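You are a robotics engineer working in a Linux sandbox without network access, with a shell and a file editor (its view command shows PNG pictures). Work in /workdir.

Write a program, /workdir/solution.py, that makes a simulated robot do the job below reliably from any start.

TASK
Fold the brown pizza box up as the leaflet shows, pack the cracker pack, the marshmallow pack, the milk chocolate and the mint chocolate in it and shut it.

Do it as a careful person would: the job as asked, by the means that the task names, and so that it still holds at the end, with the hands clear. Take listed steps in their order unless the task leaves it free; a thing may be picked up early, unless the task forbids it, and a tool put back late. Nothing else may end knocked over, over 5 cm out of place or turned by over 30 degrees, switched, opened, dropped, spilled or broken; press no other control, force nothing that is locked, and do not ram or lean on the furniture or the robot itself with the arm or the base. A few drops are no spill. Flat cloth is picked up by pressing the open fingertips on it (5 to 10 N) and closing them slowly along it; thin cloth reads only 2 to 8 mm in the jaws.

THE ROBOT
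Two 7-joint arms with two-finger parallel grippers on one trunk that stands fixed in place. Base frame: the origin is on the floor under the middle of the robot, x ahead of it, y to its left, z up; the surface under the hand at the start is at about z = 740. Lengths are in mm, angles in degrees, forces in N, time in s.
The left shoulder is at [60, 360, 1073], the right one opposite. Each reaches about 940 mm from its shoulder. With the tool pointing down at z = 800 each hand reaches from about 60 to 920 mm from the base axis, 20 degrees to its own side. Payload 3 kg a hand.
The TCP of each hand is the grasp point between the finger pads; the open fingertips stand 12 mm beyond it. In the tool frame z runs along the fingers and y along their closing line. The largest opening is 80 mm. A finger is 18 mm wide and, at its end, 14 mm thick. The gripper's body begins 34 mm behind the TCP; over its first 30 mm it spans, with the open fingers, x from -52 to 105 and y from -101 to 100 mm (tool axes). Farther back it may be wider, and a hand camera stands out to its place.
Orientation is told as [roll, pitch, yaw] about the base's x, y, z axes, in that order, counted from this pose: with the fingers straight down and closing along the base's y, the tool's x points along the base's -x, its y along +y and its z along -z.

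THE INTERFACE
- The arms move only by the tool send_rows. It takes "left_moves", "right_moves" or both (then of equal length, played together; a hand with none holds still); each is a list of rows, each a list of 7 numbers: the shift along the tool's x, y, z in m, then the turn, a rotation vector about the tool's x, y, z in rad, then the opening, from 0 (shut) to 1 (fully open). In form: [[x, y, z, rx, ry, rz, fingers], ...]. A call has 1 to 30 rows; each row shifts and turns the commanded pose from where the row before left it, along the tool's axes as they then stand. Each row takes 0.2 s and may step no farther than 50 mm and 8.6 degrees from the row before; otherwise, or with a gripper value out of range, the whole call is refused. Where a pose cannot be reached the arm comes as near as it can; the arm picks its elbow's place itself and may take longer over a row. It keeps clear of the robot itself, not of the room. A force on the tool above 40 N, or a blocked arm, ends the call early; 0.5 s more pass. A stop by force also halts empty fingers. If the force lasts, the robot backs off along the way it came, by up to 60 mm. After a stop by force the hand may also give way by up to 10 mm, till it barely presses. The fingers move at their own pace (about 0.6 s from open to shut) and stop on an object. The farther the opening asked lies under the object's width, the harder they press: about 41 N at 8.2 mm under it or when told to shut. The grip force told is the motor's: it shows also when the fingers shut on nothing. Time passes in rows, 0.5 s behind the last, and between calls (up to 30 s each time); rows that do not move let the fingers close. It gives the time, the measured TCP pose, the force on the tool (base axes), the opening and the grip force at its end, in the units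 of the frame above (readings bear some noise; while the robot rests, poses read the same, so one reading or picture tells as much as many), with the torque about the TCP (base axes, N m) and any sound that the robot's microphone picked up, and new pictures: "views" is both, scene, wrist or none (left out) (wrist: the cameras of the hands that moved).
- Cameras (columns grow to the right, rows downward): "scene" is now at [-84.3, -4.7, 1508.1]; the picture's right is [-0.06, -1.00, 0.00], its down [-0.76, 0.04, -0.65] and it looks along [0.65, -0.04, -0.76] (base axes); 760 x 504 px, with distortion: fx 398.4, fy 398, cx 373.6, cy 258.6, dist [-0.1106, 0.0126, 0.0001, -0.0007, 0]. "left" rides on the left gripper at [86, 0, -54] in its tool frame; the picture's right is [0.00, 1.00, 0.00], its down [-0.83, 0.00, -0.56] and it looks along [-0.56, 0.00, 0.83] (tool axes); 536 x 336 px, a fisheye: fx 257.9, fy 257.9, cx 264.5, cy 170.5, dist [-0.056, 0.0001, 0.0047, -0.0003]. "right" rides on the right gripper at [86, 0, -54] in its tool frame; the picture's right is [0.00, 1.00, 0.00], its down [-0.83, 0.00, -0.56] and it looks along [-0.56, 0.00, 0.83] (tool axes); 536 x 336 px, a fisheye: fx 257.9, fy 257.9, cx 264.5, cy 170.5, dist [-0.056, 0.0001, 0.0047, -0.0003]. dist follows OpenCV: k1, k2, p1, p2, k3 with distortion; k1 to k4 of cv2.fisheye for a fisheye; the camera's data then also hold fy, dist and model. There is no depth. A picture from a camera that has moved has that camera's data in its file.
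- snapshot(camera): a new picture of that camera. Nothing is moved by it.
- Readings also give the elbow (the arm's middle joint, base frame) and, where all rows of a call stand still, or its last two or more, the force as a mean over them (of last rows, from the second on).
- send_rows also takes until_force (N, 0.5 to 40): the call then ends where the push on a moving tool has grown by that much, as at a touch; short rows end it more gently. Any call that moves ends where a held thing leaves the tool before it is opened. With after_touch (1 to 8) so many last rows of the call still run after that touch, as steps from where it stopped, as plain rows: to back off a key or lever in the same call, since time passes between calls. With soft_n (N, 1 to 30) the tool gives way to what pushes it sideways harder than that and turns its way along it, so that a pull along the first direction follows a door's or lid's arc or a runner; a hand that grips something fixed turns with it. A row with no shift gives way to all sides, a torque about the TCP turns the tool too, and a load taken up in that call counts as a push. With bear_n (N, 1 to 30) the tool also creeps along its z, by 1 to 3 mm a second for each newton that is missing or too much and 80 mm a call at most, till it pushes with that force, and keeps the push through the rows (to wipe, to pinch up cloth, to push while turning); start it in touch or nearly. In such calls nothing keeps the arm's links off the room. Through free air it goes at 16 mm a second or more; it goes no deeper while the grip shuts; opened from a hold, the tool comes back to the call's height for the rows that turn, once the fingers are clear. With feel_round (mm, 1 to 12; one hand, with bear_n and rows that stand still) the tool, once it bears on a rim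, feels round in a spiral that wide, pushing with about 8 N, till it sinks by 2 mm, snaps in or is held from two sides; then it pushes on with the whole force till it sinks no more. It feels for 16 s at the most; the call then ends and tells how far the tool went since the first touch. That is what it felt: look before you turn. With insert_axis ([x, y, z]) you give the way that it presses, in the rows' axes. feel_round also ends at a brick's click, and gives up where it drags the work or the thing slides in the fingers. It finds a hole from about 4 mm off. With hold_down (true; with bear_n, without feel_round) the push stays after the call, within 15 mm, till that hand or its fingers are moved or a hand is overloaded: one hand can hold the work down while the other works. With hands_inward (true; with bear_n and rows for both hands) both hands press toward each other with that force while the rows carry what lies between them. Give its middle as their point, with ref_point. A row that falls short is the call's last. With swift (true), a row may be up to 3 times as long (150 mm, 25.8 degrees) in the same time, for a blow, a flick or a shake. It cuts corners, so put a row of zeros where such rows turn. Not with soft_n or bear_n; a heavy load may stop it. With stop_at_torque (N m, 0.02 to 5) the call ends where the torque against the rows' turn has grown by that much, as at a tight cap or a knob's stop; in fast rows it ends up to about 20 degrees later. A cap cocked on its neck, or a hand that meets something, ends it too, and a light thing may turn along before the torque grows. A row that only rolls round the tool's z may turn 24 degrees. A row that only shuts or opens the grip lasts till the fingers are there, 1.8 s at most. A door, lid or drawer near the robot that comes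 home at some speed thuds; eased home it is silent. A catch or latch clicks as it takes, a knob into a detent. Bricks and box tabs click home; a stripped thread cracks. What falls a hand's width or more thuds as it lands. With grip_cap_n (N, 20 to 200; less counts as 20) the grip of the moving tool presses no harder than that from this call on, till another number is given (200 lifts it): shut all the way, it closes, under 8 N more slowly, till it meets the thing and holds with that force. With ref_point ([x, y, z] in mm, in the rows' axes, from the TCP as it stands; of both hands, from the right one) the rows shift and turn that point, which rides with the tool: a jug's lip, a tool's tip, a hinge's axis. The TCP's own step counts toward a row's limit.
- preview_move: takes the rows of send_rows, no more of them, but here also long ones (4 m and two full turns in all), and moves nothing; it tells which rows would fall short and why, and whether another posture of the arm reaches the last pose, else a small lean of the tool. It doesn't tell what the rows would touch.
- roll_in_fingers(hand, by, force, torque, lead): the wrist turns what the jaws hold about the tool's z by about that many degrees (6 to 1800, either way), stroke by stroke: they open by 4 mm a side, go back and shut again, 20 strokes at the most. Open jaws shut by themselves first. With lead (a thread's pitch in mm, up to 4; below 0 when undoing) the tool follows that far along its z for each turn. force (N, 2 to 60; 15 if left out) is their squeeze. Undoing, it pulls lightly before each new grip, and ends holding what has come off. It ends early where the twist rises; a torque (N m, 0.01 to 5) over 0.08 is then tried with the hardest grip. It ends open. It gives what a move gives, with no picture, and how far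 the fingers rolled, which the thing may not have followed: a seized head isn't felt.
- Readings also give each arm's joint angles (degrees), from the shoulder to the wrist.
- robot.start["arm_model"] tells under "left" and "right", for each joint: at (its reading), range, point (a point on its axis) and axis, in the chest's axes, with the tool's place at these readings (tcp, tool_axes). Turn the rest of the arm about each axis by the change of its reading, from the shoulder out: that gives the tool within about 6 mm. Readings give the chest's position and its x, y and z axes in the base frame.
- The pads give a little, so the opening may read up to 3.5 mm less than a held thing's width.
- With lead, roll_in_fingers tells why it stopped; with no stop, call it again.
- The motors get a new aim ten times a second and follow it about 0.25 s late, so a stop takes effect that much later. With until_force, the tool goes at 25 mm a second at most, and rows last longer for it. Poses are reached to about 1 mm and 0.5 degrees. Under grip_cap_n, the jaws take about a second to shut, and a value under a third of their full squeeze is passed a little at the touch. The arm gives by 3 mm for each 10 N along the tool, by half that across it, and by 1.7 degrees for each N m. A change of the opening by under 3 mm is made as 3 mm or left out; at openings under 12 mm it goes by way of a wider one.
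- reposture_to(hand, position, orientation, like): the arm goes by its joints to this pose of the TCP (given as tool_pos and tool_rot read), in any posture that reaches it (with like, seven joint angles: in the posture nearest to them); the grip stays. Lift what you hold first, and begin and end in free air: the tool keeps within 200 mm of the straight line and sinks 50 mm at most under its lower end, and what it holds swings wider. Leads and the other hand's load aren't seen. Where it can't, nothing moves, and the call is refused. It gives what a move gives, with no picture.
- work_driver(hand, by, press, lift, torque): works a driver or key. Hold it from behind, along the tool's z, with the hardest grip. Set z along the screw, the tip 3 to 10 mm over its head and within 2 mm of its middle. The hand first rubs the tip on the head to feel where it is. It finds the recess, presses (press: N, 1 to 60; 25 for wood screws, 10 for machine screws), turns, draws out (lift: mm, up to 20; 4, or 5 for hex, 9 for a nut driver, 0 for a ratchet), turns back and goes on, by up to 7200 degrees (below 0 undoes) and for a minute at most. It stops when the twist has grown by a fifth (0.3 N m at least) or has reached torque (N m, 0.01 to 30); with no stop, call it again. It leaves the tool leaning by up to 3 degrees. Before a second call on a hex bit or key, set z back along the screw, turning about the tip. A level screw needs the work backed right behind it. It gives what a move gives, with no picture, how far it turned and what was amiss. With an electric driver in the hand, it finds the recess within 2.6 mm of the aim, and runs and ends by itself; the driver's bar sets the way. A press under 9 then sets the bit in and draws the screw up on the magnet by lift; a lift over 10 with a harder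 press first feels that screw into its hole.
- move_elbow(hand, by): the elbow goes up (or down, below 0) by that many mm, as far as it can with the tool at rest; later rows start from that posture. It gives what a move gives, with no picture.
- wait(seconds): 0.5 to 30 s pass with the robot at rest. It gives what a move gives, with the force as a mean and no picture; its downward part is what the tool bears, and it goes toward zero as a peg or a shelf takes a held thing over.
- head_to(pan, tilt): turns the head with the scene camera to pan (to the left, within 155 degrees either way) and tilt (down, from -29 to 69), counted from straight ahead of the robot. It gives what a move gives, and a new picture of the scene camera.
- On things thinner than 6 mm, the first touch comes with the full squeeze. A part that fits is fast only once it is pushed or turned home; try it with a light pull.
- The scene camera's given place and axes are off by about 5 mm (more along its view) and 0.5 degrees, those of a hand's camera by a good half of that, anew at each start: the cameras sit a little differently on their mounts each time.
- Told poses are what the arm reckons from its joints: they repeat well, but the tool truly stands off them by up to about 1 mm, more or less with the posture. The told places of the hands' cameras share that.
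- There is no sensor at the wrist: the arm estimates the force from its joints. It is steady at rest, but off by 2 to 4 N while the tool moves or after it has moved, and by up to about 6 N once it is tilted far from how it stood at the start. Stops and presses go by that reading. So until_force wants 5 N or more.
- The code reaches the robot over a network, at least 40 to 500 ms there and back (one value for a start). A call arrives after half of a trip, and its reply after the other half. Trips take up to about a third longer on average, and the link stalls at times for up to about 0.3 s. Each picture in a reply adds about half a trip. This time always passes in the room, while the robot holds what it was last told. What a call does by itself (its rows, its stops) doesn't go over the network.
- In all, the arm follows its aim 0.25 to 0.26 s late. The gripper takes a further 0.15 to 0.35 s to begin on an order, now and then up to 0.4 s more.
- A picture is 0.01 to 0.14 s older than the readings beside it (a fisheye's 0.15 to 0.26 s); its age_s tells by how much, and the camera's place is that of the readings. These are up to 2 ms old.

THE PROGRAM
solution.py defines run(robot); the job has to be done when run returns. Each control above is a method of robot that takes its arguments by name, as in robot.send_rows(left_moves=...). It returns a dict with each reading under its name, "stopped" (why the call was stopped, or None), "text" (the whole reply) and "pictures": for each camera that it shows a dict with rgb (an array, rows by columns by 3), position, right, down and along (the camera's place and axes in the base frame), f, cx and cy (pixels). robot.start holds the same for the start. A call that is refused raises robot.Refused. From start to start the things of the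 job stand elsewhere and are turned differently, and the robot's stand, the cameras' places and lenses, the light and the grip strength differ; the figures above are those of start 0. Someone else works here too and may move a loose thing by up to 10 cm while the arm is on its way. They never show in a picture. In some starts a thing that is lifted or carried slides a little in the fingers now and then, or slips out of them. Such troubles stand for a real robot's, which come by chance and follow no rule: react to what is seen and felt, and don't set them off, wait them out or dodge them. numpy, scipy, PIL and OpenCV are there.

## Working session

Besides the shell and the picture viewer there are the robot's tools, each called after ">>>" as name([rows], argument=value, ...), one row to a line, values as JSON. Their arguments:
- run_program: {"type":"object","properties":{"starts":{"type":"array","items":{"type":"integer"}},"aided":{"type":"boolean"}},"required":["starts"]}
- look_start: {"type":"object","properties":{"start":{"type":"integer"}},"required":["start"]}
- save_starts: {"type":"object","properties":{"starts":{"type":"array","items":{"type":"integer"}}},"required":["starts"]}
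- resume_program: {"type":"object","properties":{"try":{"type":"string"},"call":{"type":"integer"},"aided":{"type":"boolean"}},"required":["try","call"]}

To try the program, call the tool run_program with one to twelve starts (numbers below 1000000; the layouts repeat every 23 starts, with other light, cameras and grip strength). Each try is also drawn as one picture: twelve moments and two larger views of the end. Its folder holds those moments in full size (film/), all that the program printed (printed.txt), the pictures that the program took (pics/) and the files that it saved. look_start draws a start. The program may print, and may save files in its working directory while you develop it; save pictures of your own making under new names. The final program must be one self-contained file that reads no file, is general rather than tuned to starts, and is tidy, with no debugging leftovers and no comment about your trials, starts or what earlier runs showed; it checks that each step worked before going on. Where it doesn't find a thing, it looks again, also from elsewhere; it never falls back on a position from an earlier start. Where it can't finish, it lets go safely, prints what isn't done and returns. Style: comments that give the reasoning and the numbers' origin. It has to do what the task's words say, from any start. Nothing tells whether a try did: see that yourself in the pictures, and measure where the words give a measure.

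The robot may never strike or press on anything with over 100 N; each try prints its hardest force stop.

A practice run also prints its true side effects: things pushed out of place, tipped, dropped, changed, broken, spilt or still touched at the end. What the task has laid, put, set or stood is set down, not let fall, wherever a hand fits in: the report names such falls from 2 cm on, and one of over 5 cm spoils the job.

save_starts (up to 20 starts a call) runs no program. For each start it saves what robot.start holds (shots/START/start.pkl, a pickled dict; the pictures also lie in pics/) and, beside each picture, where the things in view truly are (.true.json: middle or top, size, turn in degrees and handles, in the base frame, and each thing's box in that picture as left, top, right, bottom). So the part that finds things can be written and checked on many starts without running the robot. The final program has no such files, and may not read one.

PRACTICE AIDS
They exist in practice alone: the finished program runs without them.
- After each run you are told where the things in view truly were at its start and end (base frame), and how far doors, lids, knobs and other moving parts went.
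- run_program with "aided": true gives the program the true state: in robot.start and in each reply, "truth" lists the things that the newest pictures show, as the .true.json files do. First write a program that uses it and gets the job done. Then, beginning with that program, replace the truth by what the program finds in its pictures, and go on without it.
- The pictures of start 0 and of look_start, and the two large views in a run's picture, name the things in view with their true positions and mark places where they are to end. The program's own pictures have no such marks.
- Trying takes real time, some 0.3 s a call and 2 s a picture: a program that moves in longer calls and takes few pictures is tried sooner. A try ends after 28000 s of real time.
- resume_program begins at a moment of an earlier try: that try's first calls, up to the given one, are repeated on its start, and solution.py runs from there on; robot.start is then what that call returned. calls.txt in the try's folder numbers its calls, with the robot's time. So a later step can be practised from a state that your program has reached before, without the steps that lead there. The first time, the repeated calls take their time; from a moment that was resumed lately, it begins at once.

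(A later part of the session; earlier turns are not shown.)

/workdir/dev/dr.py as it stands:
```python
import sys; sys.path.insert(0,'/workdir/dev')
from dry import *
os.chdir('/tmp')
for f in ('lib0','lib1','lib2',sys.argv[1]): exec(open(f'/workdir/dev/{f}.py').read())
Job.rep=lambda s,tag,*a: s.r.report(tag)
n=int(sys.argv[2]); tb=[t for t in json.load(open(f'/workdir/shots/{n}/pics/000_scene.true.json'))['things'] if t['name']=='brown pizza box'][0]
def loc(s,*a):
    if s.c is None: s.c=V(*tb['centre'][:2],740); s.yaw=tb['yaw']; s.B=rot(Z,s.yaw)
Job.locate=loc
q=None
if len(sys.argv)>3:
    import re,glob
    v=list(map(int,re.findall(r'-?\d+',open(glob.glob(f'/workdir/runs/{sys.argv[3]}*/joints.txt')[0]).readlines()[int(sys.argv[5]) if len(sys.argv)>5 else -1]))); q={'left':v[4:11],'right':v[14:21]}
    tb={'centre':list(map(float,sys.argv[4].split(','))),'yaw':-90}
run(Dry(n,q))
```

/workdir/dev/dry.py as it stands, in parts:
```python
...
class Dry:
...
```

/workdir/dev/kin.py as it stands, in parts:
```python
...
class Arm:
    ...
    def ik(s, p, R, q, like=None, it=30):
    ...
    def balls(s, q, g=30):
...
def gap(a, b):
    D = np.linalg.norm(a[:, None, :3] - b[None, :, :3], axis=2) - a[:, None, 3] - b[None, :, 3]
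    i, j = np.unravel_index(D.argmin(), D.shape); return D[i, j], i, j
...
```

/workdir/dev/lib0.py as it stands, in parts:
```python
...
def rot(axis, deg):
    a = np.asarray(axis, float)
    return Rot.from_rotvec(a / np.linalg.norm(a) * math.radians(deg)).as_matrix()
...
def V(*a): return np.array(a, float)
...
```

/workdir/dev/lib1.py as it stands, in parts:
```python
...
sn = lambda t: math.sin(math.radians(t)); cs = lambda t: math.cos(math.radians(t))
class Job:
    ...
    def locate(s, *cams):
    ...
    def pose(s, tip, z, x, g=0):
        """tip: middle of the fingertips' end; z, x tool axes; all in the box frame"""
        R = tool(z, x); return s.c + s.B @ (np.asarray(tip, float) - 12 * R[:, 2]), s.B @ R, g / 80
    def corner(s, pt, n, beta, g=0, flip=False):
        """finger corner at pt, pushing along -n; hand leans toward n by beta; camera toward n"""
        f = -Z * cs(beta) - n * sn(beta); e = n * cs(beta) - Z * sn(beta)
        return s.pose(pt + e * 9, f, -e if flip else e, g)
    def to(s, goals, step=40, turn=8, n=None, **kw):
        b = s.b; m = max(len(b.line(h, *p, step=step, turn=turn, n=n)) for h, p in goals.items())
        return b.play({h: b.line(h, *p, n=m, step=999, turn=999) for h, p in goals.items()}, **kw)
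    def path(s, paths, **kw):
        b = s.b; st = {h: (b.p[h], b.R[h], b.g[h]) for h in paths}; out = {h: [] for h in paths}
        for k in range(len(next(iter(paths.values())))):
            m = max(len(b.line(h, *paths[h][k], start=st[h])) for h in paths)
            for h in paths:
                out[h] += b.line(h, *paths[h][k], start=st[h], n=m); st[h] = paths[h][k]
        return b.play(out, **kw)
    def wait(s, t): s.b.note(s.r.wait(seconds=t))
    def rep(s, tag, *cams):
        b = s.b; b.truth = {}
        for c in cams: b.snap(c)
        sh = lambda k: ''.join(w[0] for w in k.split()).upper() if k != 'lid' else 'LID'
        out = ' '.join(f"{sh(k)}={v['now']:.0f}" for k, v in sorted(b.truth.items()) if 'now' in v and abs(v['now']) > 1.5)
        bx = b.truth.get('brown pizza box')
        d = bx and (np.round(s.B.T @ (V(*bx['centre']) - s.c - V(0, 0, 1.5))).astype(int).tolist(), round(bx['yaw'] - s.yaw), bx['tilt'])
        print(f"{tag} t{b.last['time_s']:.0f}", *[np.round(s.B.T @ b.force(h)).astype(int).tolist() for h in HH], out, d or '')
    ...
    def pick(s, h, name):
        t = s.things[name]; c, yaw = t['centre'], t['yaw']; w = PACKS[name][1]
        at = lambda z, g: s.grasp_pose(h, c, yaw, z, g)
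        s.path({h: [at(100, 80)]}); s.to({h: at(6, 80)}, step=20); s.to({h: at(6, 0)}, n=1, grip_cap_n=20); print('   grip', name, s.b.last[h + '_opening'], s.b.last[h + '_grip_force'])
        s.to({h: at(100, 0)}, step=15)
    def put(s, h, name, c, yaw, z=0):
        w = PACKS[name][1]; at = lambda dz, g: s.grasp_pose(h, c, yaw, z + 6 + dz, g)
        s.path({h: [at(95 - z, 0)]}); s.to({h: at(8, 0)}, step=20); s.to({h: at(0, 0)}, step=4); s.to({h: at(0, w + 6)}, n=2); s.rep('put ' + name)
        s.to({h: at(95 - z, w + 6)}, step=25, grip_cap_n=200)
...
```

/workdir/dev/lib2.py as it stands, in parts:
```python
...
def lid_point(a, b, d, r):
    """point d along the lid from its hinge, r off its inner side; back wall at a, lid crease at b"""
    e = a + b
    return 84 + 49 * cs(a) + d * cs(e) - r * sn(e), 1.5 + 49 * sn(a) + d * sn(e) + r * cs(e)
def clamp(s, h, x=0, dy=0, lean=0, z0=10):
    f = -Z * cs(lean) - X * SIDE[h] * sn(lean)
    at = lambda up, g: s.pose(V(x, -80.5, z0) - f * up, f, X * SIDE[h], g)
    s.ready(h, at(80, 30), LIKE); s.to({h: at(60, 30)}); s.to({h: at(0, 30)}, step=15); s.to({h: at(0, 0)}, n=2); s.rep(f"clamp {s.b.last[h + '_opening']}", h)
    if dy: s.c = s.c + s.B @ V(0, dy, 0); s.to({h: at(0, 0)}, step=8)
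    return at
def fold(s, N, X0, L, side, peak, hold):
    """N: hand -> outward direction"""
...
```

```bash
cd /workdir; head -30 runs/038*/printed.txt | cut -c1-220; python3 dev/mont.py last 'pics/*.png' 4 0.7 -12:
```

```text
[ 490.6 -104.1  740. ] -89.39473689105701
lift t243 [-24, 0, 1] [24, -2, 0] LBE=87 LLW=8 LS=89 RBE=84 RLW=9 RS=89 ([-1, 3, 0], -1, 0)
55 t248 [-13, 4, 9] [13, -5, 10] LBE=87 LLW=59 LS=89 RBE=84 RLW=58 RS=89 ([-1, 4, 0], -1, 0)
rest t251 [-2, 1, 1] [0, -1, -1] LBE=87 LLW=26 LS=89 RBE=84 RLW=26 RS=89 ([-1, 2, 0], -1, 0)
peak t264 [-4, -1, 3] [3, 1, 0] LBE=87 LLW=152 LS=89 RBE=84 RLW=156 RS=89 ([0, 3, 0], -1, 0)
rest t268 [-1, 0, 1] [0, 0, -1] LBE=87 LLW=87 LS=89 RBE=84 RLW=90 RS=89 ([1, 3, 0], -1, 0)
[ 492.8 -104.9  740. ] -89.61429844939234
clamp 9.2 t274 [0, 1, 2] [1, 0, 0] FW=90 IW=94 LFE=90 LS=89 RBE=84 RLW=90 RS=89 WT=86 ([0, 1, 0], 0, 0)
[ 467.  -105.1  740. ] -89.54918256589187
lift t293 [-2, -19, 3] [0, 22, 3] FW=90 IW=94 LBE=87 LFE=90 LLW=87 LS=89 LF=23 RLW=90 RS=89 WT=86 ([2, -7, 0], 0, 0)
55 t298 [-1, -12, 3] [0, 7, 5] FW=90 IW=94 LFE=90 LLW=87 LS=89 LF=59 RLW=90 RS=89 WT=86 ([1, -4, 0], 0, 0)
rest t301 [0, 0, 1] [-1, 0, -1] FW=90 IW=94 LBE=87 LFE=90 LLW=87 LS=89 LF=27 RLW=90 RS=89 WT=86 ([0, 1, 0], 0, 0)
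peak t316 [-1, 0, 2] [0, -2, 0] FW=90 IW=94 LFE=90 LLW=87 LS=89 LF=171 RLW=90 RS=89 WT=86 ([0, 1, 0], 0, 0)
rest t320 [-1, -1, 3] [1, 0, -2] FW=90 IW=94 LFE=90 LLW=87 LS=89 LF=100 RLW=90 RS=89 WT=86 ([0, 1, 0], 0, 0)
[ 467.3 -105.3  740. ] -89.64668589069161
   grip cracker pack 53.9 21.9
put cracker pack t340 [-1, -1, 1] [0, -1, -2]  
   grip marshmallow pack 50.6 21.6
put marshmallow pack t356 [-1, 1, 3] [0, -1, -1]  
   grip milk chocolate 29.3 22.2
put milk chocolate t372 [-2, 0, 0] [1, 0, -1]  
   grip mint chocolate 29.3 21.5
   STOP row 7 (left hand): the held thing left the tool; the commanded pose is now the measured one 
put mint chocolate t386 [-2, 1, 1] [0, -1, -1]  
[ 467.5 -105.8  740. ] -89.78358172493913
clamp 9.5 t396 [-1, -2, 2] [1, -1, -1] FW=90 LFE=90 LLW=87 LS=89 LF=100 RLW=90 RS=89 WT=85 ([-5, -1, 0], -1, 0)
pinch 2.6 t400 [1, 2, 0] [-1, -2, -1] FW=90 LBE=87 LFE=90 LLW=87 LS=89 LF=99 RLW=90 RS=89 WT=85 ([-6, 0, 0], 0, 0)
(92, 0, 82) t409 [-2, -2, 0] [-2, 1, -3] FW=90 LBE=89 LFE=90 LLW=87 LS=89 LID=10 LF=80 RLW=90 RS=89 WT=85 ([-6, 0, 2], 0, 1)
rest t414 [-1, -1, 2] [0, 0, -1] BW=34 FW=90 LBE=87 LFE=90 LLW=87 LS=89 LF=97 RLW=90 RS=89 WT=85 ([-6, 0, 0], 0, 0)
behind t422 [-1, -2, 1] [0, -1, -1] FW=90 LBE=87 LFE=90 LLW=87 LS=89 LF=97 RBE=84 RLW=90 RS=89 WT=85 ([-6, 0, 0], 0, 0)
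48 files
```

View /tmp/a.png

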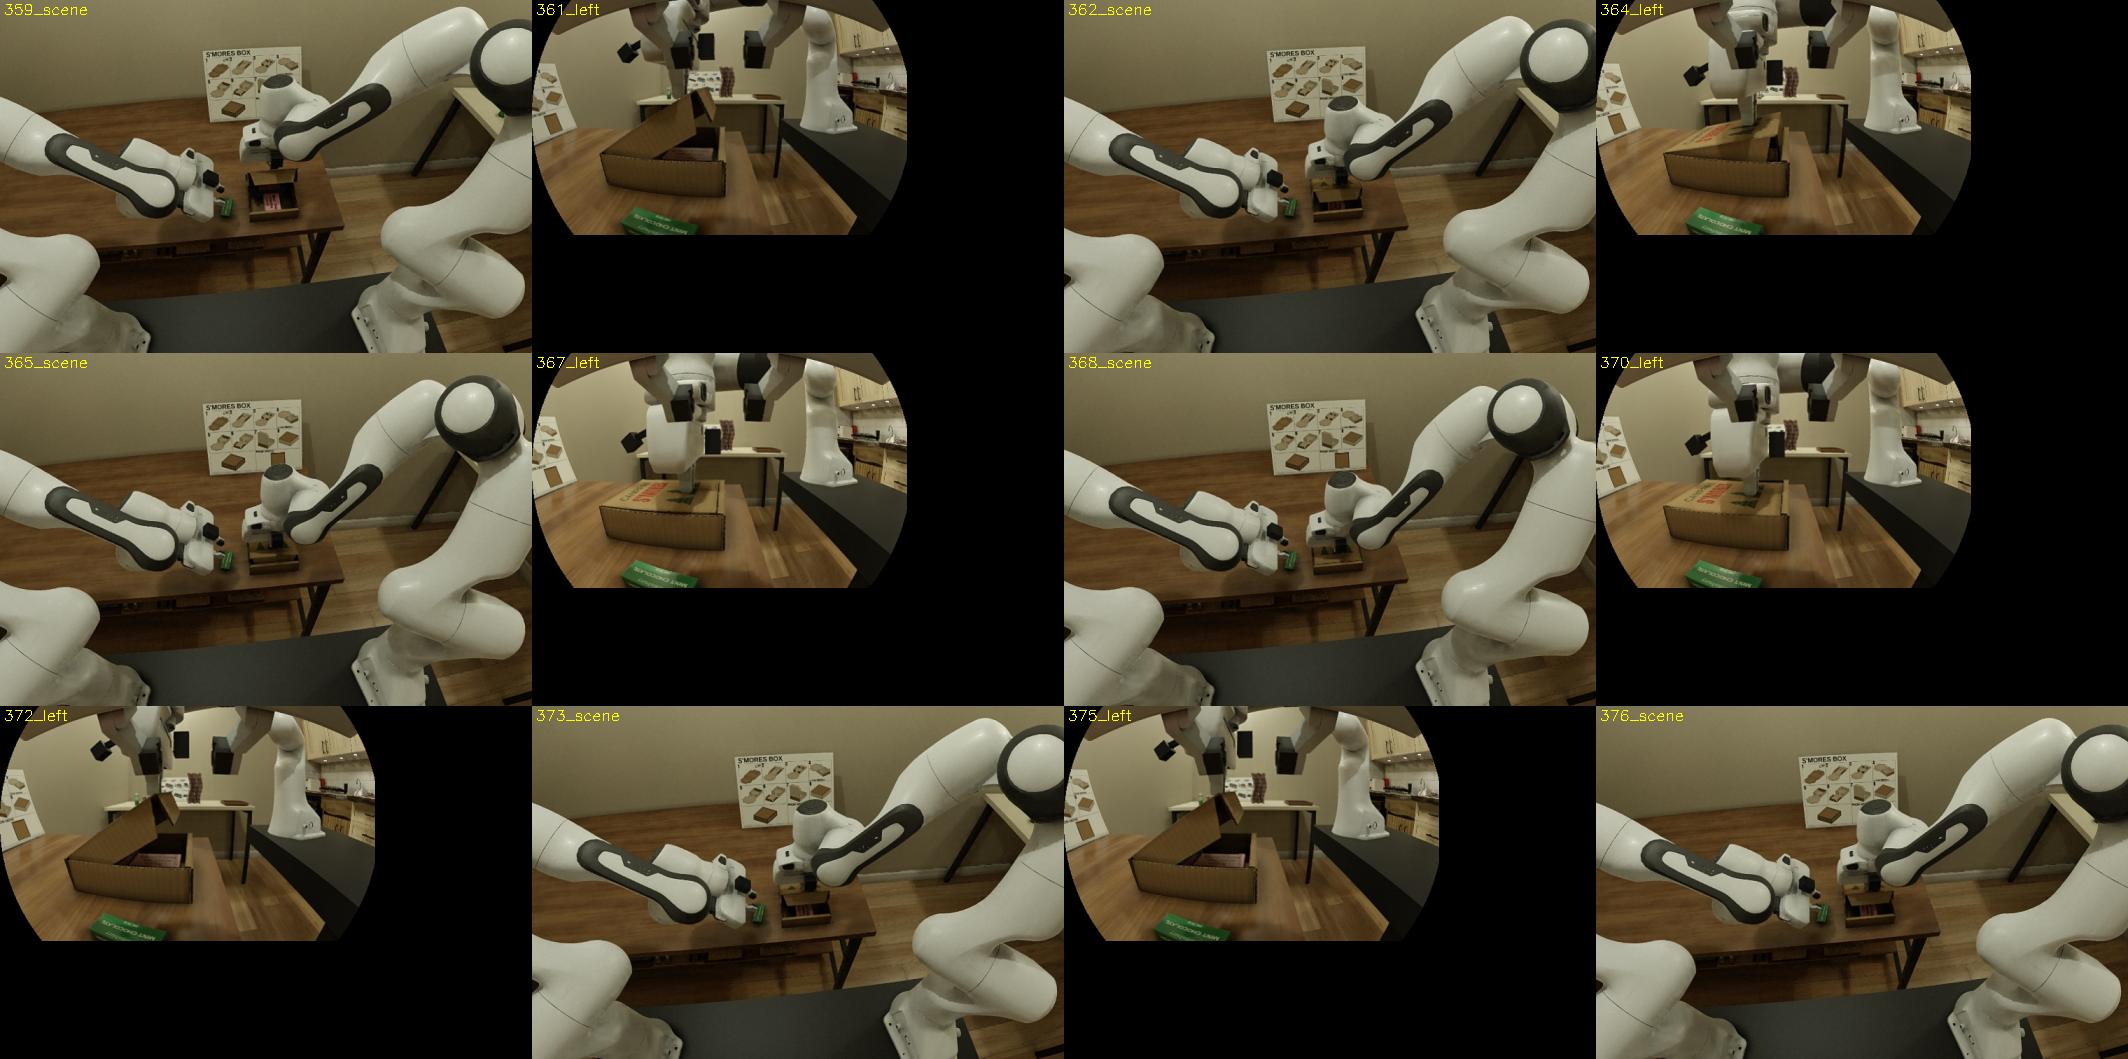

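```bash
cd /workdir
grep -n "27[3-7]\.[0-9] s" runs/038*/calls.txt
cat > dev/e23.py <<'E'
def pack(s):
    for name, x, y, a, z in (('cracker pack', 0, 41.5, 0, 3), ('marshmallow pack', 0, -26.5, 90, 3), ('milk chocolate', 0, 41.5, 0, 25), ('mint chocolate', 0, -24, 90, 27)):
        for k in range(3):
            s.pick('left', name)
            if s.b.last['left_opening'] > 20 or getattr(s.r, 'dry', 0) == True: break
        s.put('left', name, s.c + s.B @ V(x, y, 0), s.yaw + a, z)
def flap_point(a, b, f, r, off=1.5):
    y, z = lid_point(a, b, 159, 0); u = a + b + f
    return V(0, y + r * cs(u) + off * sn(u), z + r * sn(u) - off * cs(u))
def shut(s, held, h='right', F=55):
    def pinch(a, b, f, g=0, r=18): u = a + b + f; return s.pose(flap_point(a, b, f, r, 0), -V(0, cs(u), sn(u)), X, g)
    s.path({h: [pinch(0, 0, F, 30, 80)]}); s.to({h: pinch(0, 0, F, 30)}, step=15); s.to({h: pinch(0, 0, F)}, n=2); s.rep(f"pinch {s.b.last[h + '_opening']}", h)
    for p, q in (((0, 0, F), (92, 0, F - 5)), ((92, 0, F - 5), (42, 2, F))):
        s.path({h: [pinch(*k) for k in np.linspace(p, q, 18)[1:]]})
        if q[0] > 90: s.wait(2); s.rep(q, h, 'left')
    def rear(p, t=0): d = V(0, -cs(t), -sn(t)); return s.pose(p + 40 * d, V(0, sn(t), -cs(t)), X, 80)
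    s.to({h: pinch(42, 2, F, 80)}, n=2); s.rep('rest', h, 'scene')
    def behind(a, b, d=147):
        if a + b >= 90: return rear(V(0, *lid_point(a, b, d, -1.5)))
        return rear(V(0, *lid_point(a, b, 160.5, -1.5)) - Z * np.interp(a + b, [40, 75], [1, 13.5]))
    for p, q in (((36, 0, 147), (80, 8, 147)), ((80, 8, 147), (90, 17, 145))):
        s.path({h: [behind(*k) for k in np.linspace(p, q, 12)[1:]]}); s.rep(q, 'left', 'scene')
    s.to({'left': held(0, 30)}, n=2); s.to({'left': held(130, 30)}); s.rep('free', 'left', 'scene')
    s.path({h: [behind(*k) for k in np.linspace((90, 17, 145), (90, 48, 125), 10)[1:]]}); s.rep(48, 'left', 'scene')
    def straddle(o, f, r=28, a=88):
        p = flap_point(a, 180 - a - o, f, r); L = [V(0, *lid_point(a, 180 - a - o, d, -1.5)) for d in range(50, 150)]
        q = min(L, key=lambda q: abs(np.linalg.norm(q - p) - 80)); return rear(q, math.degrees(math.atan2(q[2] - p[2], q[1] - p[1])))
    s.path({h: [behind(90, 55, 115), straddle(30, F - 8)]}); s.rep(30, 'left', 'scene')
    stop = lambda y, z: s.corner(V(-25, y, z), Y, 35, 50)
    s.path({'left': [s.pose(V(-200, 60, 150), -Z - X * 0.3, -X + Y, 50), stop(130, 110)]}); s.rep('round', 'left')
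    s.path({'left': [stop(100, 28)]}); s.to({'left': stop(87.5, 28)}, step=4); s.rep('stop', 'left', 'scene')
    for p, q in (((30, F - 8, 28), (21, 80, 28)), ((21, 80, 28), (18, 98, 28)), ((18, 98, 28), (13, 99, 28)), ((13, 99, 28), (9.5, 92, 22))):
        s.path({h: [straddle(*k) for k in np.linspace(p, q, 8)[1:]]}); s.rep(q, 'left', h, 'scene')
    top = lambda o, d: rear(V(0, *lid_point(88, 92 - o, d, -1.5)))
    s.to({h: top(9.5, 100)}, step=4); s.rep('off', 'left', 'scene')
    s.to({h: top(-2, 100)}, step=2); s.rep('home', 'left', 'scene')
    s.to({h: top(30, 100), 'left': stop(110, 40)}, step=6); s.rep('rest', 'left', 'scene')
    s.to({h: top(60, 140), 'left': stop(150, 100)}); s.wait(20); s.rep('rest', 'left', 'scene')
def run(robot):
    s = Job(robot); s.locate('left', 'scene'); b = s.b; print(s.c, s.yaw); b.g['left'] = 0
    s.things = {'cracker pack': dict(centre=[762, 230], yaw=-1), 'marshmallow pack': dict(centre=[484, 157], yaw=-56), 'milk chocolate': dict(centre=[621, 230], yaw=0), 'mint chocolate': dict(centre=[442, 52], yaw=-12)}
    held = lambda up, g: s.pose(V(0, -80.5, 10 + up), -Z, -X, g)
    fold(s, {'right': Y}, 292, 40, 0 * X, 94, 2)
    s.to({'left': held(0, 30)}, n=2); s.to({'left': held(90, 30), 'right': s.pose(V(200, 250, 120), -Z, X)})
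    s.locate('scene', 'left'); print(s.c, s.yaw)
    pack(s)
    s.locate('scene', 'left'); print(s.c, s.yaw)
    held = clamp(s, 'left', -35, 0, 45, 35)
    shut(s, held)
E
grep -n "^27[4-5]" runs/038*/joints.txt | tail -1;  python3 dev/dr.py e23 17 038 467,-105 $(grep -n "^27[4-5]" runs/038*/joints.txt | tail -1 | cut -d: -f1) 2>&1 | cut -c1-200
```

```text
205:205 273.0 s send_rows
206:206 274.3 s send_rows
207:207 274.4 s snapshot
208:208 275.8 s send_rows
209:209 275.9 s snapshot
210:210 276.0 s snapshot
27:274 [413, -105, 762] [13, 47, 39, 114, -48, 38, -6] [718, -206, 842] [-18, 46, 36, 96, -34, 50, -58]
[ 467. -105.  740.] -90
lift           t  14 gap   77 (16, 29, [[387, -108, 764], [810, -105, 753]]) err 0 lim 29r2 [14, 45, 39, 117, -49, 36, -3] [9, 66, 16, 63, -22, 48, 30]
55             t  19 gap   91 (16, 25, [[387, -108, 764], [786, -105, 782]]) err 0 lim 33r2 [14, 45, 39, 117, -49, 36, -3] [8, 61, 17, 70, -22, 47, 31]
rest           t  23 gap   52 (16, 29, [[387, -108, 764], [814, -105, 768]]) err 0 lim 22r2 [14, 45, 39, 117, -49, 36, -3] [12, 77, 17, 40, -19, 65, 24]
peak           t  31 gap   50 (16, 29, [[387, -108, 764], [812, -105, 756]]) err 0 lim 21r2 [14, 45, 39, 117, -49, 36, -3] [7, 59, 18, 74, -21, 48, 31]
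rest           t  35 gap   90 (16, 25, [[387, -108, 764], [768, -105, 783]]) err 0 lim 32r2 [14, 45, 39, 117, -49, 36, -3] [9, 65, 19, 52, -19, 66, 25]
[ 467. -105.  740.] -90
   grip cracker pack 0.0 0
put cracker pa t  56 gap   97 (16, 23, [[509, -105, 853], [717, -305, 872]]) err 0 lim 34r2 [11, 54, 38, 100, -46, 43, -17] [-27, 40, 36, 101, -30, 50, -67]
   grip marshmallow pack 0.0 0
put marshmallo t  72 gap   97 (16, 23, [[509, -105, 853], [717, -305, 872]]) err 0 lim 32l4 [23, 43, 27, 112, -35, 33, 74] [-27, 40, 36, 101, -30, 50, -67]
   grip milk chocolate 0.0 0
put milk choco t  90 gap   97 (16, 23, [[509, -105, 853], [717, -305, 872]]) err 0 lim 47l7 [9, 52, 41, 101, -47, 46, -17] [-27, 40, 36, 101, -30, 50, -67]
   grip mint chocolate 0.0 0
put mint choco t 105 gap   97 (16, 23, [[509, -105, 853], [717, -305, 872]]) err 0 lim 36l4 [20, 41, 30, 113, -35, 36, 73] [-27, 40, 36, 101, -30, 50, -67]
[ 467. -105.  740.] -90
clamp 0.0      t 114 gap  125 (16, 24, [[443, -105, 853], [717, -305, 872]]) err 0 lim 10l6 [-5, 52, 40, 140, -33, -23, -40] [-27, 40, 36, 101, -30, 50, -67]
pinch 0.0      t 119 gap  178 (8, 8, [[386, -62, 783], [776, -105, 766]]) err 104 lim 10l6 [-5, 52, 40, 140, -33, -23, -40] [14, 86, 11, 20, -2, 108, -71]
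(92, 0, 50)    t 126 gap   51 (9, 25, [[386, -62, 783], [584, -105, 967]]) err 218 lim 0r4 [-5, 52, 40, 140, -33, -23, -40] [25, 99, -13, 6, -35, 169, -87]
rest           t 131 gap   18 (9, 25, [[386, -62, 783], [630, -105, 954]]) err 215 lim 0r2 [-5, 52, 40, 140, -33, -23, -40] [34, 99, 10, 6, -27, 142, -87]
(80, 8, 147)   t 134 gap  -32 (14, 25, [[386, -62, 783], [527, -105, 949]]) err 201 lim 0r2 [-5, 52, 40, 140, -33, -23, -40] [40, 99, 6, 6, -33, 166, -87]
(90, 17, 145)  t 138 gap  -70 (14, 25, [[386, -62, 783], [470, -105, 942]]) err 108 lim 0r2 [-5, 52, 40, 140, -33, -23, -40] [47, 99, 6, 6, -45, 169, -92]
free           t 141 gap  -82 (13, 25, [[386, -16, 829], [470, -105, 942]]) err 0 lim 0r2 [-42, 44, 61, 154, -48, -9, -34] [47, 99, 6, 6, -45, 169, -92]
48             t 143 gap  -66 (4, 25, [[386, 30, 875], [463, -105, 937]]) err 101 lim 0r2 [-42, 44, 61, 154, -48, -9, -34] [56, 99, 7, 6, -55, 168, -94]
30             t 145 gap  -59 (5, 8, [[386, 30, 875], [418, -105, 870]]) err 119 lim 0r2 [-42, 44, 61, 154, -48, -9, -34] [57, 99, 12, 6, -51, 168, -91]
round          t 149 gap  -56 (2, 8, [[415, 43, 881], [430, -105, 865]]) err 27 lim 0r2 [23, 77, 35, 30, -12, 105, -140] [57, 99, 12, 6, -51, 168, -91]
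stop           t 152 gap   53 (29, 26, [[601, -80, 827], [430, -105, 865]]) err 0 lim 0r2 [16, 72, 36, 57, -14, 86, -138] [57, 99, 12, 6, -51, 168, -91]
(21, 80, 28)   t 155 gap   60 (29, 21, [[569, -80, 773], [428, -105, 836]]) err 153 lim 0r2 [16, 72, 36, 57, -14, 86, -138] [63, 99, 9, 6, -59, 163, -94]
(18, 98, 28)   t 157 gap   60 (29, 21, [[569, -80, 773], [429, -105, 835]]) err 166 lim 0r2 [16, 72, 36, 57, -14, 86, -138] [64, 99, 9, 6, -61, 159, -96]
(13, 99, 28)   t 159 gap   61 (29, 21, [[569, -80, 773], [434, -105, 825]]) err 182 lim 0r2 [16, 72, 36, 57, -14, 86, -138] [66, 99, 8, 6, -64, 156, -96]
(9.5, 92, 22)  t 162 gap   64 (29, 21, [[569, -80, 773], [432, -105, 816]]) err 191 lim 0r2 [16, 72, 36, 57, -14, 86, -138] [67, 99, 9, 6, -65, 156, -97]
off            t 163 gap   68 (29, 21, [[569, -80, 773], [427, -105, 814]]) err 192 lim 0r2 [16, 72, 36, 57, -14, 86, -138] [68, 99, 10, 6, -63, 160, -96]
home           t 167 gap   72 (29, 21, [[569, -80, 773], [414, -105, 819]]) err 214 lim 0r2 [16, 72, 36, 57, -14, 86, -138] [71, 99, 11, 6, -64, 159, -95]
rest           t 169 gap   48 (29, 21, [[591, -80, 785], [427, -105, 854]]) err 213 lim 0r2 [19, 77, 35, 43, -14, 94, -139] [68, 99, 10, 6, -65, 160, -97]
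rest           t 191 gap   17 (29, 9, [[611, -80, 815], [435, -105, 889]]) err 176 lim 0r2 [27, 78, 20, 26, 0, 106, -143] [64, 99, 9, 6, -67, 161, -100]
```

```bash
cd /workdir; python3 - <<'E'
s=open('dev/e23.py').read()
s=s.replace("""s.path({h: [pinch(0, 0, F, 30, 80)]}); s.to({h: pinch(0, 0, F, 30)}, step=15); s.to({h: pinch(0, 0, F)}, n=2);""","""up = lambda y, z, g: s.pose(V(0, y, z), -Z, X, g)
    s.path({h: [up(305, 80, 34)]}); s.to({h: up(305, 16, 34)}, step=15); s.to({h: up(292, 20, 34)}, step=4); s.to({h: up(292, 20, 0)}, n=1);""")
s=s.replace("for p, q in (((0, 0, F), (92, 0, F - 5)),","for p, q in (((0, 0, 90), (35, 0, F)), ((35, 0, F), (92, 0, F - 5)),").replace("np.linspace(p, q, 18)","np.linspace(p, q, 12)")
open('dev/e23.py','w').write(s)
E
python3 dev/dr.py e23 17 038 467,-105 27 2>&1 | cut -c1-200 | tail -17
```

```text
(92, 0, 50)    t 129 gap   68 (10, 8, [[386, -62, 783], [520, -105, 968]]) err 0 lim 10l6 [-5, 52, 40, 140, -33, -23, -40] [2, -1, 27, 142, -111, 24, 42]
rest           t 133 gap   80 (10, 8, [[386, -62, 783], [537, -105, 969]]) err 0 lim 10l6 [-5, 52, 40, 140, -33, -23, -40] [-8, 36, 34, 101, -32, 44, -48]
(80, 8, 147)   t 137 gap  103 (9, 19, [[386, -62, 783], [527, -105, 949]]) err 0 lim 10l6 [-5, 52, 40, 140, -33, -23, -40] [-20, 10, 49, 129, -11, 44, -53]
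(90, 17, 145)  t 140 gap   80 (10, 19, [[386, -62, 783], [470, -105, 942]]) err 0 lim 10l6 [-5, 52, 40, 140, -33, -23, -40] [-21, 0, 53, 140, -1, 40, -58]
free           t 143 gap   80 (10, 19, [[386, -62, 783], [470, -105, 942]]) err 0 lim 10l6 [-42, 44, 61, 154, -48, -9, -34] [-21, 0, 53, 140, -1, 40, -58]
48             t 145 gap   86 (10, 10, [[386, 30, 875], [419, -105, 887]]) err 0 lim 20l4 [-42, 44, 61, 154, -48, -9, -34] [-19, 2, 54, 149, -4, 30, -52]
30             t 147 gap   83 (19, 10, [[386, 30, 875], [418, -105, 870]]) err 0 lim 20l4 [-42, 44, 61, 154, -48, -9, -34] [-20, 17, 51, 138, -7, 44, -53]
round          t 151 gap   16 (24, 16, [[611, -80, 855], [430, -105, 865]]) err 27 lim 22l2 [23, 77, 35, 30, -12, 105, -140] [-20, 17, 51, 138, -7, 44, -53]
stop           t 155 gap   10 (24, 15, [[569, -80, 773], [430, -105, 865]]) err 0 lim 22l2 [16, 72, 36, 57, -14, 86, -138] [-20, 17, 51, 138, -7, 44, -53]
(21, 80, 28)   t 157 gap   16 (24, 15, [[569, -80, 773], [428, -105, 861]]) err 0 lim 27l2 [16, 72, 36, 57, -14, 86, -138] [-11, 15, 42, 146, -25, 24, -37]
(18, 98, 28)   t 159 gap   37 (10, 0, [[569, -80, 773], [435, -105, 827]]) err 0 lim 27l2 [16, 72, 36, 57, -14, 86, -138] [-7, 16, 36, 146, -34, 20, -30]
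(13, 99, 28)   t 161 gap   38 (10, 0, [[569, -80, 773], [434, -105, 825]]) err 0 lim 27l2 [16, 72, 36, 57, -14, 86, -138] [1, 17, 27, 147, -49, 15, -16]
(9.5, 92, 22)  t 164 gap   41 (10, 0, [[569, -80, 773], [430, -105, 812]]) err 0 lim 27l2 [16, 72, 36, 57, -14, 86, -138] [1, 18, 27, 147, -47, 16, -18]
off            t 166 gap   42 (10, 0, [[569, -80, 773], [427, -105, 814]]) err 0 lim 26r4 [16, 72, 36, 57, -14, 86, -138] [-9, 17, 39, 148, -29, 22, -33]
home           t 169 gap   43 (10, 0, [[569, -80, 773], [413, -105, 800]]) err 0 lim 26r4 [16, 72, 36, 57, -14, 86, -138] [-5, 20, 34, 147, -35, 20, -29]
rest           t 172 gap   45 (10, 0, [[571, -80, 774], [414, -105, 806]]) err 0 lim 22l2 [19, 77, 35, 43, -14, 94, -139] [-15, 12, 47, 147, -19, 26, -41]
rest           t 193 gap   51 (24, 15, [[611, -80, 815], [435, -105, 889]]) err 29 lim 18l2 [27, 78, 20, 26, 0, 106, -143] [-24, -2, 57, 144, 2, 37, -58]
```

```bash
cd /workdir; cat > dev/k3.py <<'E'
import sys; sys.path.insert(0,'/workdir/dev')
from dry import *
os.chdir('/tmp')
for f in ('lib0','lib1','lib2'): exec(open(f'/workdir/dev/{f}.py').read())
s=Job(Dry(17)); s.c=V(467,-105,740); s.yaw=-90; s.B=rot(Z,-90)
L,R=Arm('left'),Arm('right')
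PB=[]
for tip,t in (((0,-40,110),-12),((0,-35,80),5),((0,-55,50),0)):
    p,Rm,_=s.pose(V(*tip),V(0,sn(t),-cs(t)),X); q,e=R.ik(p,Rm,np.array([-20,17,51,138,-7,44,-53.]),None,60); PB.append(R.balls(q,80))
for x in (-25,-50):
  for phi in (20,35,50,65):
    for be in (25,35):
      n=V(-sn(phi),cs(phi),0); p,Rm,_=s.corner(V(x,90,32),n,be)
      q,e=L.ik(p,Rm,np.array([-5,52,40,100,-33,40,-100.]),np.array([-5,52,40,100,-33,40,-100.]),80); B=L.balls(q,0)
      # clearance of hand body from lid at o=30
      pts=np.array([[a,b,-34] for a in (-31,31) for b in np.arange(-100,101,10)]+[[-52,b,-34] for b in (-20,20)]); W=(s.B.T@((p+pts@Rm.T)-s.c).T).T
      m=(abs(W[:,0])<80)&(W[:,1]<86); cl=(W[m,2]-52-(84-W[m,1])*math.tan(math.radians(30))).min() if m.any() else 99
      print(x,phi,be,round(e),np.round(q).astype(int),[np.round(gap(B,b)).astype(int).tolist() for b in PB],round(cl))
E
python3 dev/k3.py
```

```text
-25 20 25 0 [   2   65   46   81  -24   63 -113] [[26, 23, 14], [33, 10, 0], [33, 10, 0]] 24
-25 20 35 0 [   1   71   48   73  -19   72 -118] [[39, 10, 0], [46, 10, 0], [47, 10, 0]] 28
-25 35 25 0 [  -2   62   46   89  -22   53 -101] [[27, 10, 0], [33, 10, 0], [33, 10, 0]] 14
-25 35 35 0 [  -4   68   50   84  -17   59 -106] [[39, 10, 0], [46, 10, 0], [46, 10, 0]] 18
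-25 50 25 0 [ -4  59  45  96 -20  42 -88] [[26, 10, 0], [32, 10, 0], [32, 10, 0]] -1
-25 50 35 0 [ -9  65  50  94 -15  45 -95] [[38, 10, 0], [45, 10, 0], [45, 10, 0]] 6
-25 65 25 0 [ -3  56  43 103 -17  31 -76] [[26, 10, 0], [32, 10, 0], [30, 10, 0]] -18
-25 65 35 0 [-11  62  49 103 -14  31 -83] [[37, 10, 0], [43, 10, 0], [42, 10, 0]] -17
-50 20 25 0 [  -2   63   46   86  -24   62 -114] [[39, 10, 0], [44, 10, 0], [44, 10, 0]] 28
-50 20 35 0 [  -2   69   49   78  -19   71 -119] [[51, 10, 0], [57, 10, 0], [58, 10, 0]] 37
-50 35 25 0 [  -5   61   46   93  -22   52 -102] [[39, 10, 0], [45, 10, 0], [44, 10, 0]] 24
-50 35 35 0 [  -8   67   50   88  -17   58 -108] [[52, 10, 0], [58, 10, 0], [59, 10, 0]] 28
-50 50 25 0 [ -7  58  45 100 -20  42 -90] [[40, 10, 0], [45, 10, 0], [44, 10, 0]] 17
-50 50 35 0 [-12  64  50  98 -15  45 -96] [[53, 10, 0], [58, 10, 0], [58, 10, 0]] 24
-50 65 25 0 [ -7  54  43 106 -17  31 -77] [[39, 10, 0], [44, 10, 0], [43, 10, 0]] -2
-50 65 35 0 [-14  61  49 106 -14  30 -85] [[52, 10, 0], [57, 10, 0], [56, 10, 0]] 10
```

```bash
cd /workdir; python3 - <<'E'
s=open('dev/e23.py').read()
s=s.replace("stop = lambda y, z: s.corner(V(-25, y, z), Y, 35, 50)","stop = lambda y, z, x=-25: s.corner(V(x, y + 9, z), V(-sn(40), cs(40), 0), 35)")
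s=s.replace("[s.pose(V(-200, 60, 150), -Z - X * 0.3, -X + Y, 50), stop(130, 110)]","[stop(110, 110, -170), stop(110, 90, -60)]").replace("stop(100, 28)","stop(100, 32)").replace("stop(87.5, 28)","stop(87.5, 32)").replace("stop(150, 100)","stop(120, 100, -120)")
open('dev/e23.py','w').write(s)
E
python3 dev/dr.py e23 17 038 467,-105 27 2>&1 | cut -c1-200 | tail -11;  cat dev/lib0.py dev/lib1.py dev/lib2.py dev/e23.py > solution.py
```

```text
30             t 147 gap   83 (19, 10, [[386, 30, 875], [418, -105, 870]]) err 0 lim 20l4 [-42, 44, 61, 154, -48, -9, -34] [-20, 17, 51, 138, -7, 44, -53]
round          t 150 gap   60 (10, 1, [[597, -36, 835], [430, -105, 865]]) err 0 lim 18l2 [-21, 81, 72, 85, -42, 70, -90] [-20, 17, 51, 138, -7, 44, -53]
stop           t 153 gap   41 (10, 0, [[574, -71, 777], [430, -105, 865]]) err 0 lim 13l2 [-16, 85, 69, 84, -45, 64, -89] [-20, 17, 51, 138, -7, 44, -53]
(21, 80, 28)   t 155 gap   43 (10, 0, [[574, -71, 777], [428, -105, 861]]) err 0 lim 14l2 [-16, 85, 69, 84, -45, 64, -89] [-11, 15, 42, 146, -25, 24, -37]
(18, 98, 28)   t 157 gap   44 (10, 0, [[574, -71, 777], [435, -105, 827]]) err 0 lim 14l2 [-16, 85, 69, 84, -45, 64, -89] [-7, 16, 36, 146, -34, 20, -30]
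(13, 99, 28)   t 160 gap   44 (10, 0, [[574, -71, 777], [434, -105, 825]]) err 0 lim 14l2 [-16, 85, 69, 84, -45, 64, -89] [1, 17, 27, 147, -49, 15, -16]
(9.5, 92, 22)  t 162 gap   48 (10, 0, [[574, -71, 777], [430, -105, 812]]) err 0 lim 14l2 [-16, 85, 69, 84, -45, 64, -89] [1, 18, 27, 147, -47, 16, -18]
off            t 164 gap   49 (10, 0, [[574, -71, 777], [427, -105, 814]]) err 0 lim 14l2 [-16, 85, 69, 84, -45, 64, -89] [-9, 17, 39, 148, -29, 22, -33]
home           t 167 gap   51 (10, 0, [[574, -71, 777], [413, -105, 800]]) err 0 lim 14l2 [-16, 85, 69, 84, -45, 64, -89] [-5, 20, 34, 147, -35, 20, -29]
rest           t 170 gap   52 (10, 0, [[577, -71, 777], [414, -105, 806]]) err 0 lim 14l2 [-13, 85, 69, 78, -43, 67, -92] [-15, 12, 47, 147, -19, 26, -41]
rest           t 191 gap   85 (10, 0, [[600, -39, 805], [433, -105, 877]]) err 0 lim 16l2 [-28, 79, 73, 90, -42, 72, -93] [-22, -2, 56, 144, 2, 37, -58]
```

>>> resume_program(try="038_start17", call=210, aided=true)

```text
start 17: the program ran to its end; ended at 470 s after 142 calls; force stops 0; side effects: none; picture: runs/039_start17/film.png
truly, at the start (base frame, mm): brown pizza box middle [447.0, -141.0, 741.0], turned -92.0 degrees; cracker pack middle [753.0, 64.0, 751.0], turned 23.0 degrees; brown pizza box inside top [449.0, -141.0, 743.0], turned -92.0 degrees; marshmallow pack middle [484.0, 157.0, 752.0], turned -56.0 degrees; milk chocolate middle [607.0, 43.0, 748.0], turned -151.0 degrees; mint chocolate middle [442.0, 52.0, 748.0], turned -12.0 degrees; brown pizza box right side middle [443.0, -244.0, 741.0], turned to 0.0 degrees (shut 90.0, open 0.0); brown pizza box right back ear middle [550.0, -248.0, 741.0], turned to 0.0 degrees (shut 90.0, open 0.0); brown pizza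 box back wall middle [555.0, -145.0, 741.0], turned to -0.0 degrees (shut 90.0, open 0.0); brown pizza box right front ear middle [333.0, -239.0, 741.0], turned to -0.0 degrees (shut 90.0, open 0.0); brown pizza box front wall middle [339.0, -136.0, 741.0], turned to -0.0 degrees (shut 90.0, open 0.0); brown pizza box right lid wing middle [657.0, -243.0, 741.0], turned to 0.0 degrees (shut 90.0, open 0.0); brown pizza box wall top middle [311.0, -135.0, 741.0], turned to -0.0 degrees (shut 90.0, open 0.0); brown pizza box left side middle [451.0, -38.0, 741.0], turned to 0.0 degrees (shut 90.0, open 0.0); brown pizza box lid middle [658.0, -150.0, 741.0], turned to 0.0 degrees (shut 90.0, open 0.0); brown pizza box inner wall middle [285.0, -134.0, 741.0], turned to -0.0 degrees (shut 90.0, open 0.0)
truly, at the end (base frame, mm): brown pizza box middle [466.0, -107.0, 741.0], turned -90.0 degrees; cracker pack middle [506.0, -107.0, 754.0], turned -90.0 degrees; brown pizza box inside top [468.0, -107.0, 743.0], turned -90.0 degrees; marshmallow pack middle [438.0, -107.0, 755.0], turned 0.0 degrees; milk chocolate middle [507.0, -107.0, 773.0], turned 90.0 degrees; mint chocolate middle [441.0, -107.0, 775.0], turned 0.0 degrees; brown pizza box left lid wing middle [663.0, -30.0, 810.0], turned to 83.9 degrees (shut 90.0, open 0.0); brown pizza box left back ear middle [548.0, -54.0, 766.0], turned to 87.4 degrees (shut 90.0, open 0.0); brown pizza box wall top middle [385.0, -107.0, 790.0], turned to 85.2 degrees (shut 90.0, open 0.0); brown pizza box lid middle [667.0, -107.0, 791.0], turned to -1.1 degrees (shut 90.0, open 0.0); brown pizza box back wall middle [572.0, -107.0, 751.0], turned to 23.9 degrees (shut 90.0, open 0.0); brown pizza box inner wall middle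 [389.0, -107.0, 766.0], turned to 93.9 degrees (shut 90.0, open 0.0); brown pizza box left side middle [466.0, -27.0, 766.0], turned to 89.0 degrees (shut 90.0, open 0.0); brown pizza box front wall middle [382.0, -107.0, 766.0], turned to 89.4 degrees (shut 90.0, open 0.0); brown pizza box right front ear middle [385.0, -157.0, 766.0], turned to 89.6 degrees (shut 90.0, open 0.0); brown pizza box right side middle [466.0, -186.0, 766.0], turned to 89.0 degrees (shut 90.0, open 0.0)
truly, parts that move: brown pizza box right side turns from 90 (shut) to 0 (open) degrees: 0 at the start, 0 to 89.1 on the way, 89 at the end; brown pizza box right back ear turns from 90 (shut) to 0 (open) degrees: 0 at the start, 0 to 84 on the way, 84 at the end; brown pizza box back wall turns from 90 (shut) to 0 (open) degrees: -0 at the start, -0.1 to 27 on the way, 23.9 at the end; brown pizza box right front ear turns from 90 (shut) to 0 (open) degrees: -0 at the start, -0 to 89.6 on the way, 89.6 at the end; brown pizza box front wall turns from 90 (shut) to 0 (open) degrees: -0 at the start, -0 to 90.5 on the way, 89.4 at the end; brown pizza box right lid wing turns from 90 (shut) to 0 (open) degrees: 0 at the start, 0 to 156.4 on the way, 89.7 at the end; brown pizza box wall top turns from 90 (shut) to 0 (open) degrees: -0 at the start, -0 to 86.3 on the way, 85.2 at the end; brown pizza box left side turns from 90 (shut) to 0 (open) degrees: 0 at the start, 0 to 89.1 on the way, 89 at the end
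  
   grip milk chocolate 29.3 22.4
   STOP row 5 (left hand): the held thing left the tool; the commanded pose is now the measured one 
   grip milk chocolate 29.3 22.0
put milk chocolate t370 [-1, 0, 1] [0, -1, -1]  
   grip mint chocolate 29.3 21.8
put mint chocolate t384 [-1, 0, 2] [0, 0, -1]  
[ 466.8 -106.   740. ] -89.82979155167169
clamp 9.5 t393 [-3, -2, 1] [0, -1, -1] FW=90 LFE=90 LLW=87 LS=89 LF=50 RLW=90 RS=89 WT=86 ([0, 0, 0], 0, 0)
pinch 2.9 t399 [-1, 2, 0] [0, -1, 0] FW=90 LBE=87 LFE=90 LLW=87 LS=89 LF=90 RLW=90 RS=89 WT=86 ([0, 0, 0], 0, 0)
(92, 0, 50) t407 [-1, -1, 0] [0, 1, -2] FW=90 IW=95 LFE=90 LLW=87 LS=89 LID=10 LF=47 RLW=90 RS=89 WT=86 ([0, 0, 0], 0, 0)
rest t412 [-1, -1, 1] [1, -1, -1] FW=90 IW=95 LFE=90 LLW=87 LS=89 LF=50 RLW=90 RS=89 WT=86 ([0, 0, 0], 0, 0)
(80, 8, 147) t416 [-1, -3, 2] [0, 1, 3] FW=90 IW=95 LFE=90 LLW=87 LS=89 LID=12 LF=117 RLW=90 RS=89 WT=86 ([1, -1, 0], 0, 0)
(90, 17, 145) t419 [0, -1, 2] [0, 0, -1] BW=27 FW=90 IW=95 LBE=87 LFE=90 LLW=87 LS=89 RBE=84 RS=89 WT=86 ([0, 0, 0], 0, 0)
free t422 [-2, -1, 0] [1, 0, -1] BW=27 FW=89 IW=94 LBE=87 LFE=90 LLW=87 LS=89 RBE=84 RS=89 WT=85 ([0, 0, 0], 0, 0)
48 t424 [-2, -1, 1] [-1, 0, -1] BW=27 FW=89 IW=94 LBE=87 LFE=90 LS=89 RBE=84 RS=89 WT=85 ([0, 0, 0], 0, 0)
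30 t426 [0, -1, 0] [0, -1, 0] BW=27 FW=89 IW=94 LBE=87 LFE=90 LS=89 RBE=84 RS=89 WT=85 ([0, 0, 0], 0, 0)
round t429 [-2, 0, 0] [0, -1, -1] BW=27 FW=89 IW=94 LBE=87 LFE=90 LLW=87 LS=89 RS=89 WT=85 ([0, 0, 0], 0, 0)
stop t431 [-2, -1, 0] [0, -1, -2] BW=24 FW=89 IW=94 LBE=87 LFE=90 LLW=87 LS=89 RBE=84 WT=85 ([1, -1, 0], 0, 0)
(21, 80, 28) t433 [-2, -1, 0] [0, 0, -1] BW=24 FW=89 IW=94 LBE=87 LFE=90 LLW=87 LS=89 RBE=84 RFE=90 WT=85 ([1, -1, 0], 0, 0)
(18, 98, 28) t436 [-2, -1, 0] [0, -1, -1] BW=24 FW=89 IW=94 LBE=87 LLW=87 LS=89 RBE=84 RFE=90 WT=85 ([1, -1, 0], 0, 0)
(13, 99, 28) t438 [-1, 0, 0] [-1, 1, -2] BW=24 FW=89 IW=94 LBE=87 LS=89 RBE=84 RFE=90 RS=89 WT=85 ([1, -1, 0], 0, 0)
(9.5, 92, 22) t440 [-1, 0, 0] [0, 0, 0] BW=24 FW=89 IW=94 LBE=87 LS=89 RBE=84 RFE=90 RS=89 WT=85 ([1, -1, 0], 0, 0)
off t442 [-1, 0, 1] [1, -1, 0] BW=24 FW=89 IW=94 LBE=87 LLW=87 LS=89 RBE=84 RFE=90 WT=85 ([1, -1, 0], 0, 0)
home t445 [-2, 0, 0] [1, -1, -1] BW=24 FW=89 IW=94 LBE=87 LS=89 RBE=84 RFE=90 RS=89 WT=85 ([1, -1, 0], 0, 0)
rest t448 [-2, 0, 0] [0, 0, -1] BW=24 FW=89 IW=94 LBE=87 LLW=87 LS=89 RBE=84 RFE=90 WT=85 ([1, -1, 0], 0, 0)
rest t470 [-2, -1, 0] [1, 0, -2] BW=24 FW=89 IW=94 LBE=87 LLW=84 LS=89 RFE=90 RS=89 WT=85 ([1, -1, 0], 0, 0)
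```

```bash
cd /workdir; head -16 runs/039*/printed.txt | cut -c1-160; awk '$1>=399 && $1<=422' runs/039*/joints.txt; ls runs/039*/pics | sed -n '12,26p'; python3 dev/mont.py last 'pics/*scene.png' 4 1.6 250,60,520,300 3:7
```

```text
[ 467.  -105.1  740. ] -89.54918256589187
lift t294 [-2, -20, 4] [1, 22, 5] FW=90 IW=94 LBE=87 LFE=90 LLW=87 LS=89 LF=23 RLW=90 RS=89 WT=86 ([2, -8, 0], 0, 0)
55 t299 [-1, -11, 1] [0, 8, 5] FW=90 IW=94 LFE=90 LLW=87 LS=89 LF=59 RLW=90 RS=89 WT=86 ([2, -4, 0], 0, 0)
rest t302 [-1, -1, 1] [0, -1, 0] FW=90 IW=94 LBE=87 LFE=90 LLW=87 LS=89 LF=26 RLW=90 RS=89 WT=86 ([1, 1, 0], 0, 0)
peak t310 [-2, -3, 2] [0, 2, 0] FW=90 IW=94 LFE=90 LLW=87 LS=89 LF=92 RLW=90 RS=89 WT=86 ([1, 1, 0], 0, 0)
rest t313 [-3, 0, 1] [1, -1, -1] FW=90 IW=94 LFE=90 LLW=87 LS=89 LF=50 RLW=90 RS=89 WT=86 ([1, 1, 0], 0, 0)
[ 466.8 -106.   740. ] -89.82979155167169
   grip cracker pack 53.9 21.8
put cracker pack t333 [-1, -1, 1] [1, -1, -1]  
   grip marshmallow pack 50.8 21.7
put marshmallow pack t349 [-2, 0, 1] [0, -2, -1]  
   grip milk chocolate 29.3 22.4
   STOP row 5 (left hand): the held thing left the tool; the commanded pose is now the measured one 
   grip milk chocolate 29.3 22.0
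put milk chocolate t370 [-1, 0, 1] [0, -1, -1]  
   grip mint chocolate 29.3 21.8
399 [386, -63, 784] [-12, 57, 51, 142, -5, -21, -69] [758, -104, 772] [-2, 64, 32, 71, -36, 54, -54]
402 [386, -63, 784] [-12, 57, 51, 142, -5, -21, -69] [721, -106, 890] [-7, 46, 37, 87, -31, 58, -52]
405 [386, -63, 784] [-12, 57, 51, 142, -5, -22, -69] [519, -106, 967] [3, -1, 27, 142, -111, 24, 42]
407 [386, -63, 784] [-12, 57, 51, 142, -5, -22, -69] [520, -105, 967] [2, -1, 27, 142, -111, 24, 42]
410 [386, -63, 784] [-12, 57, 51, 142, -5, -21, -68] [696, -105, 914] [-9, 36, 36, 101, -35, 45, -46]
412 [386, -63, 784] [-12, 57, 51, 142, -5, -21, -68] [696, -105, 913] [-9, 36, 36, 101, -34, 45, -46]
416 [386, -63, 784] [-12, 57, 51, 142, -5, -21, -68] [526, -106, 949] [-22, 10, 51, 130, -12, 44, -53]
419 [386, -63, 784] [-12, 57, 51, 142, -5, -21, -68] [468, -106, 940] [-22, 0, 54, 140, -1, 40, -58]
420 [386, -63, 784] [-12, 57, 51, 142, -5, -21, -68] [469, -106, 940] [-22, 0, 54, 140, -1, 40, -58]
422 [385, 29, 875] [-44, 44, 70, 158, -12, -10, -64] [469, -106, 940] [-22, 0, 54, 140, -1, 40, -58]
273_right.png
278_right.json
278_right.png
281_right.json
281_right.png
284_scene.json
284_scene.png
285_left.json
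285_left.png
329_scene.json
329_scene.png
330_left.json
330_left.png
335_left.json
335_left.png
18 files
```

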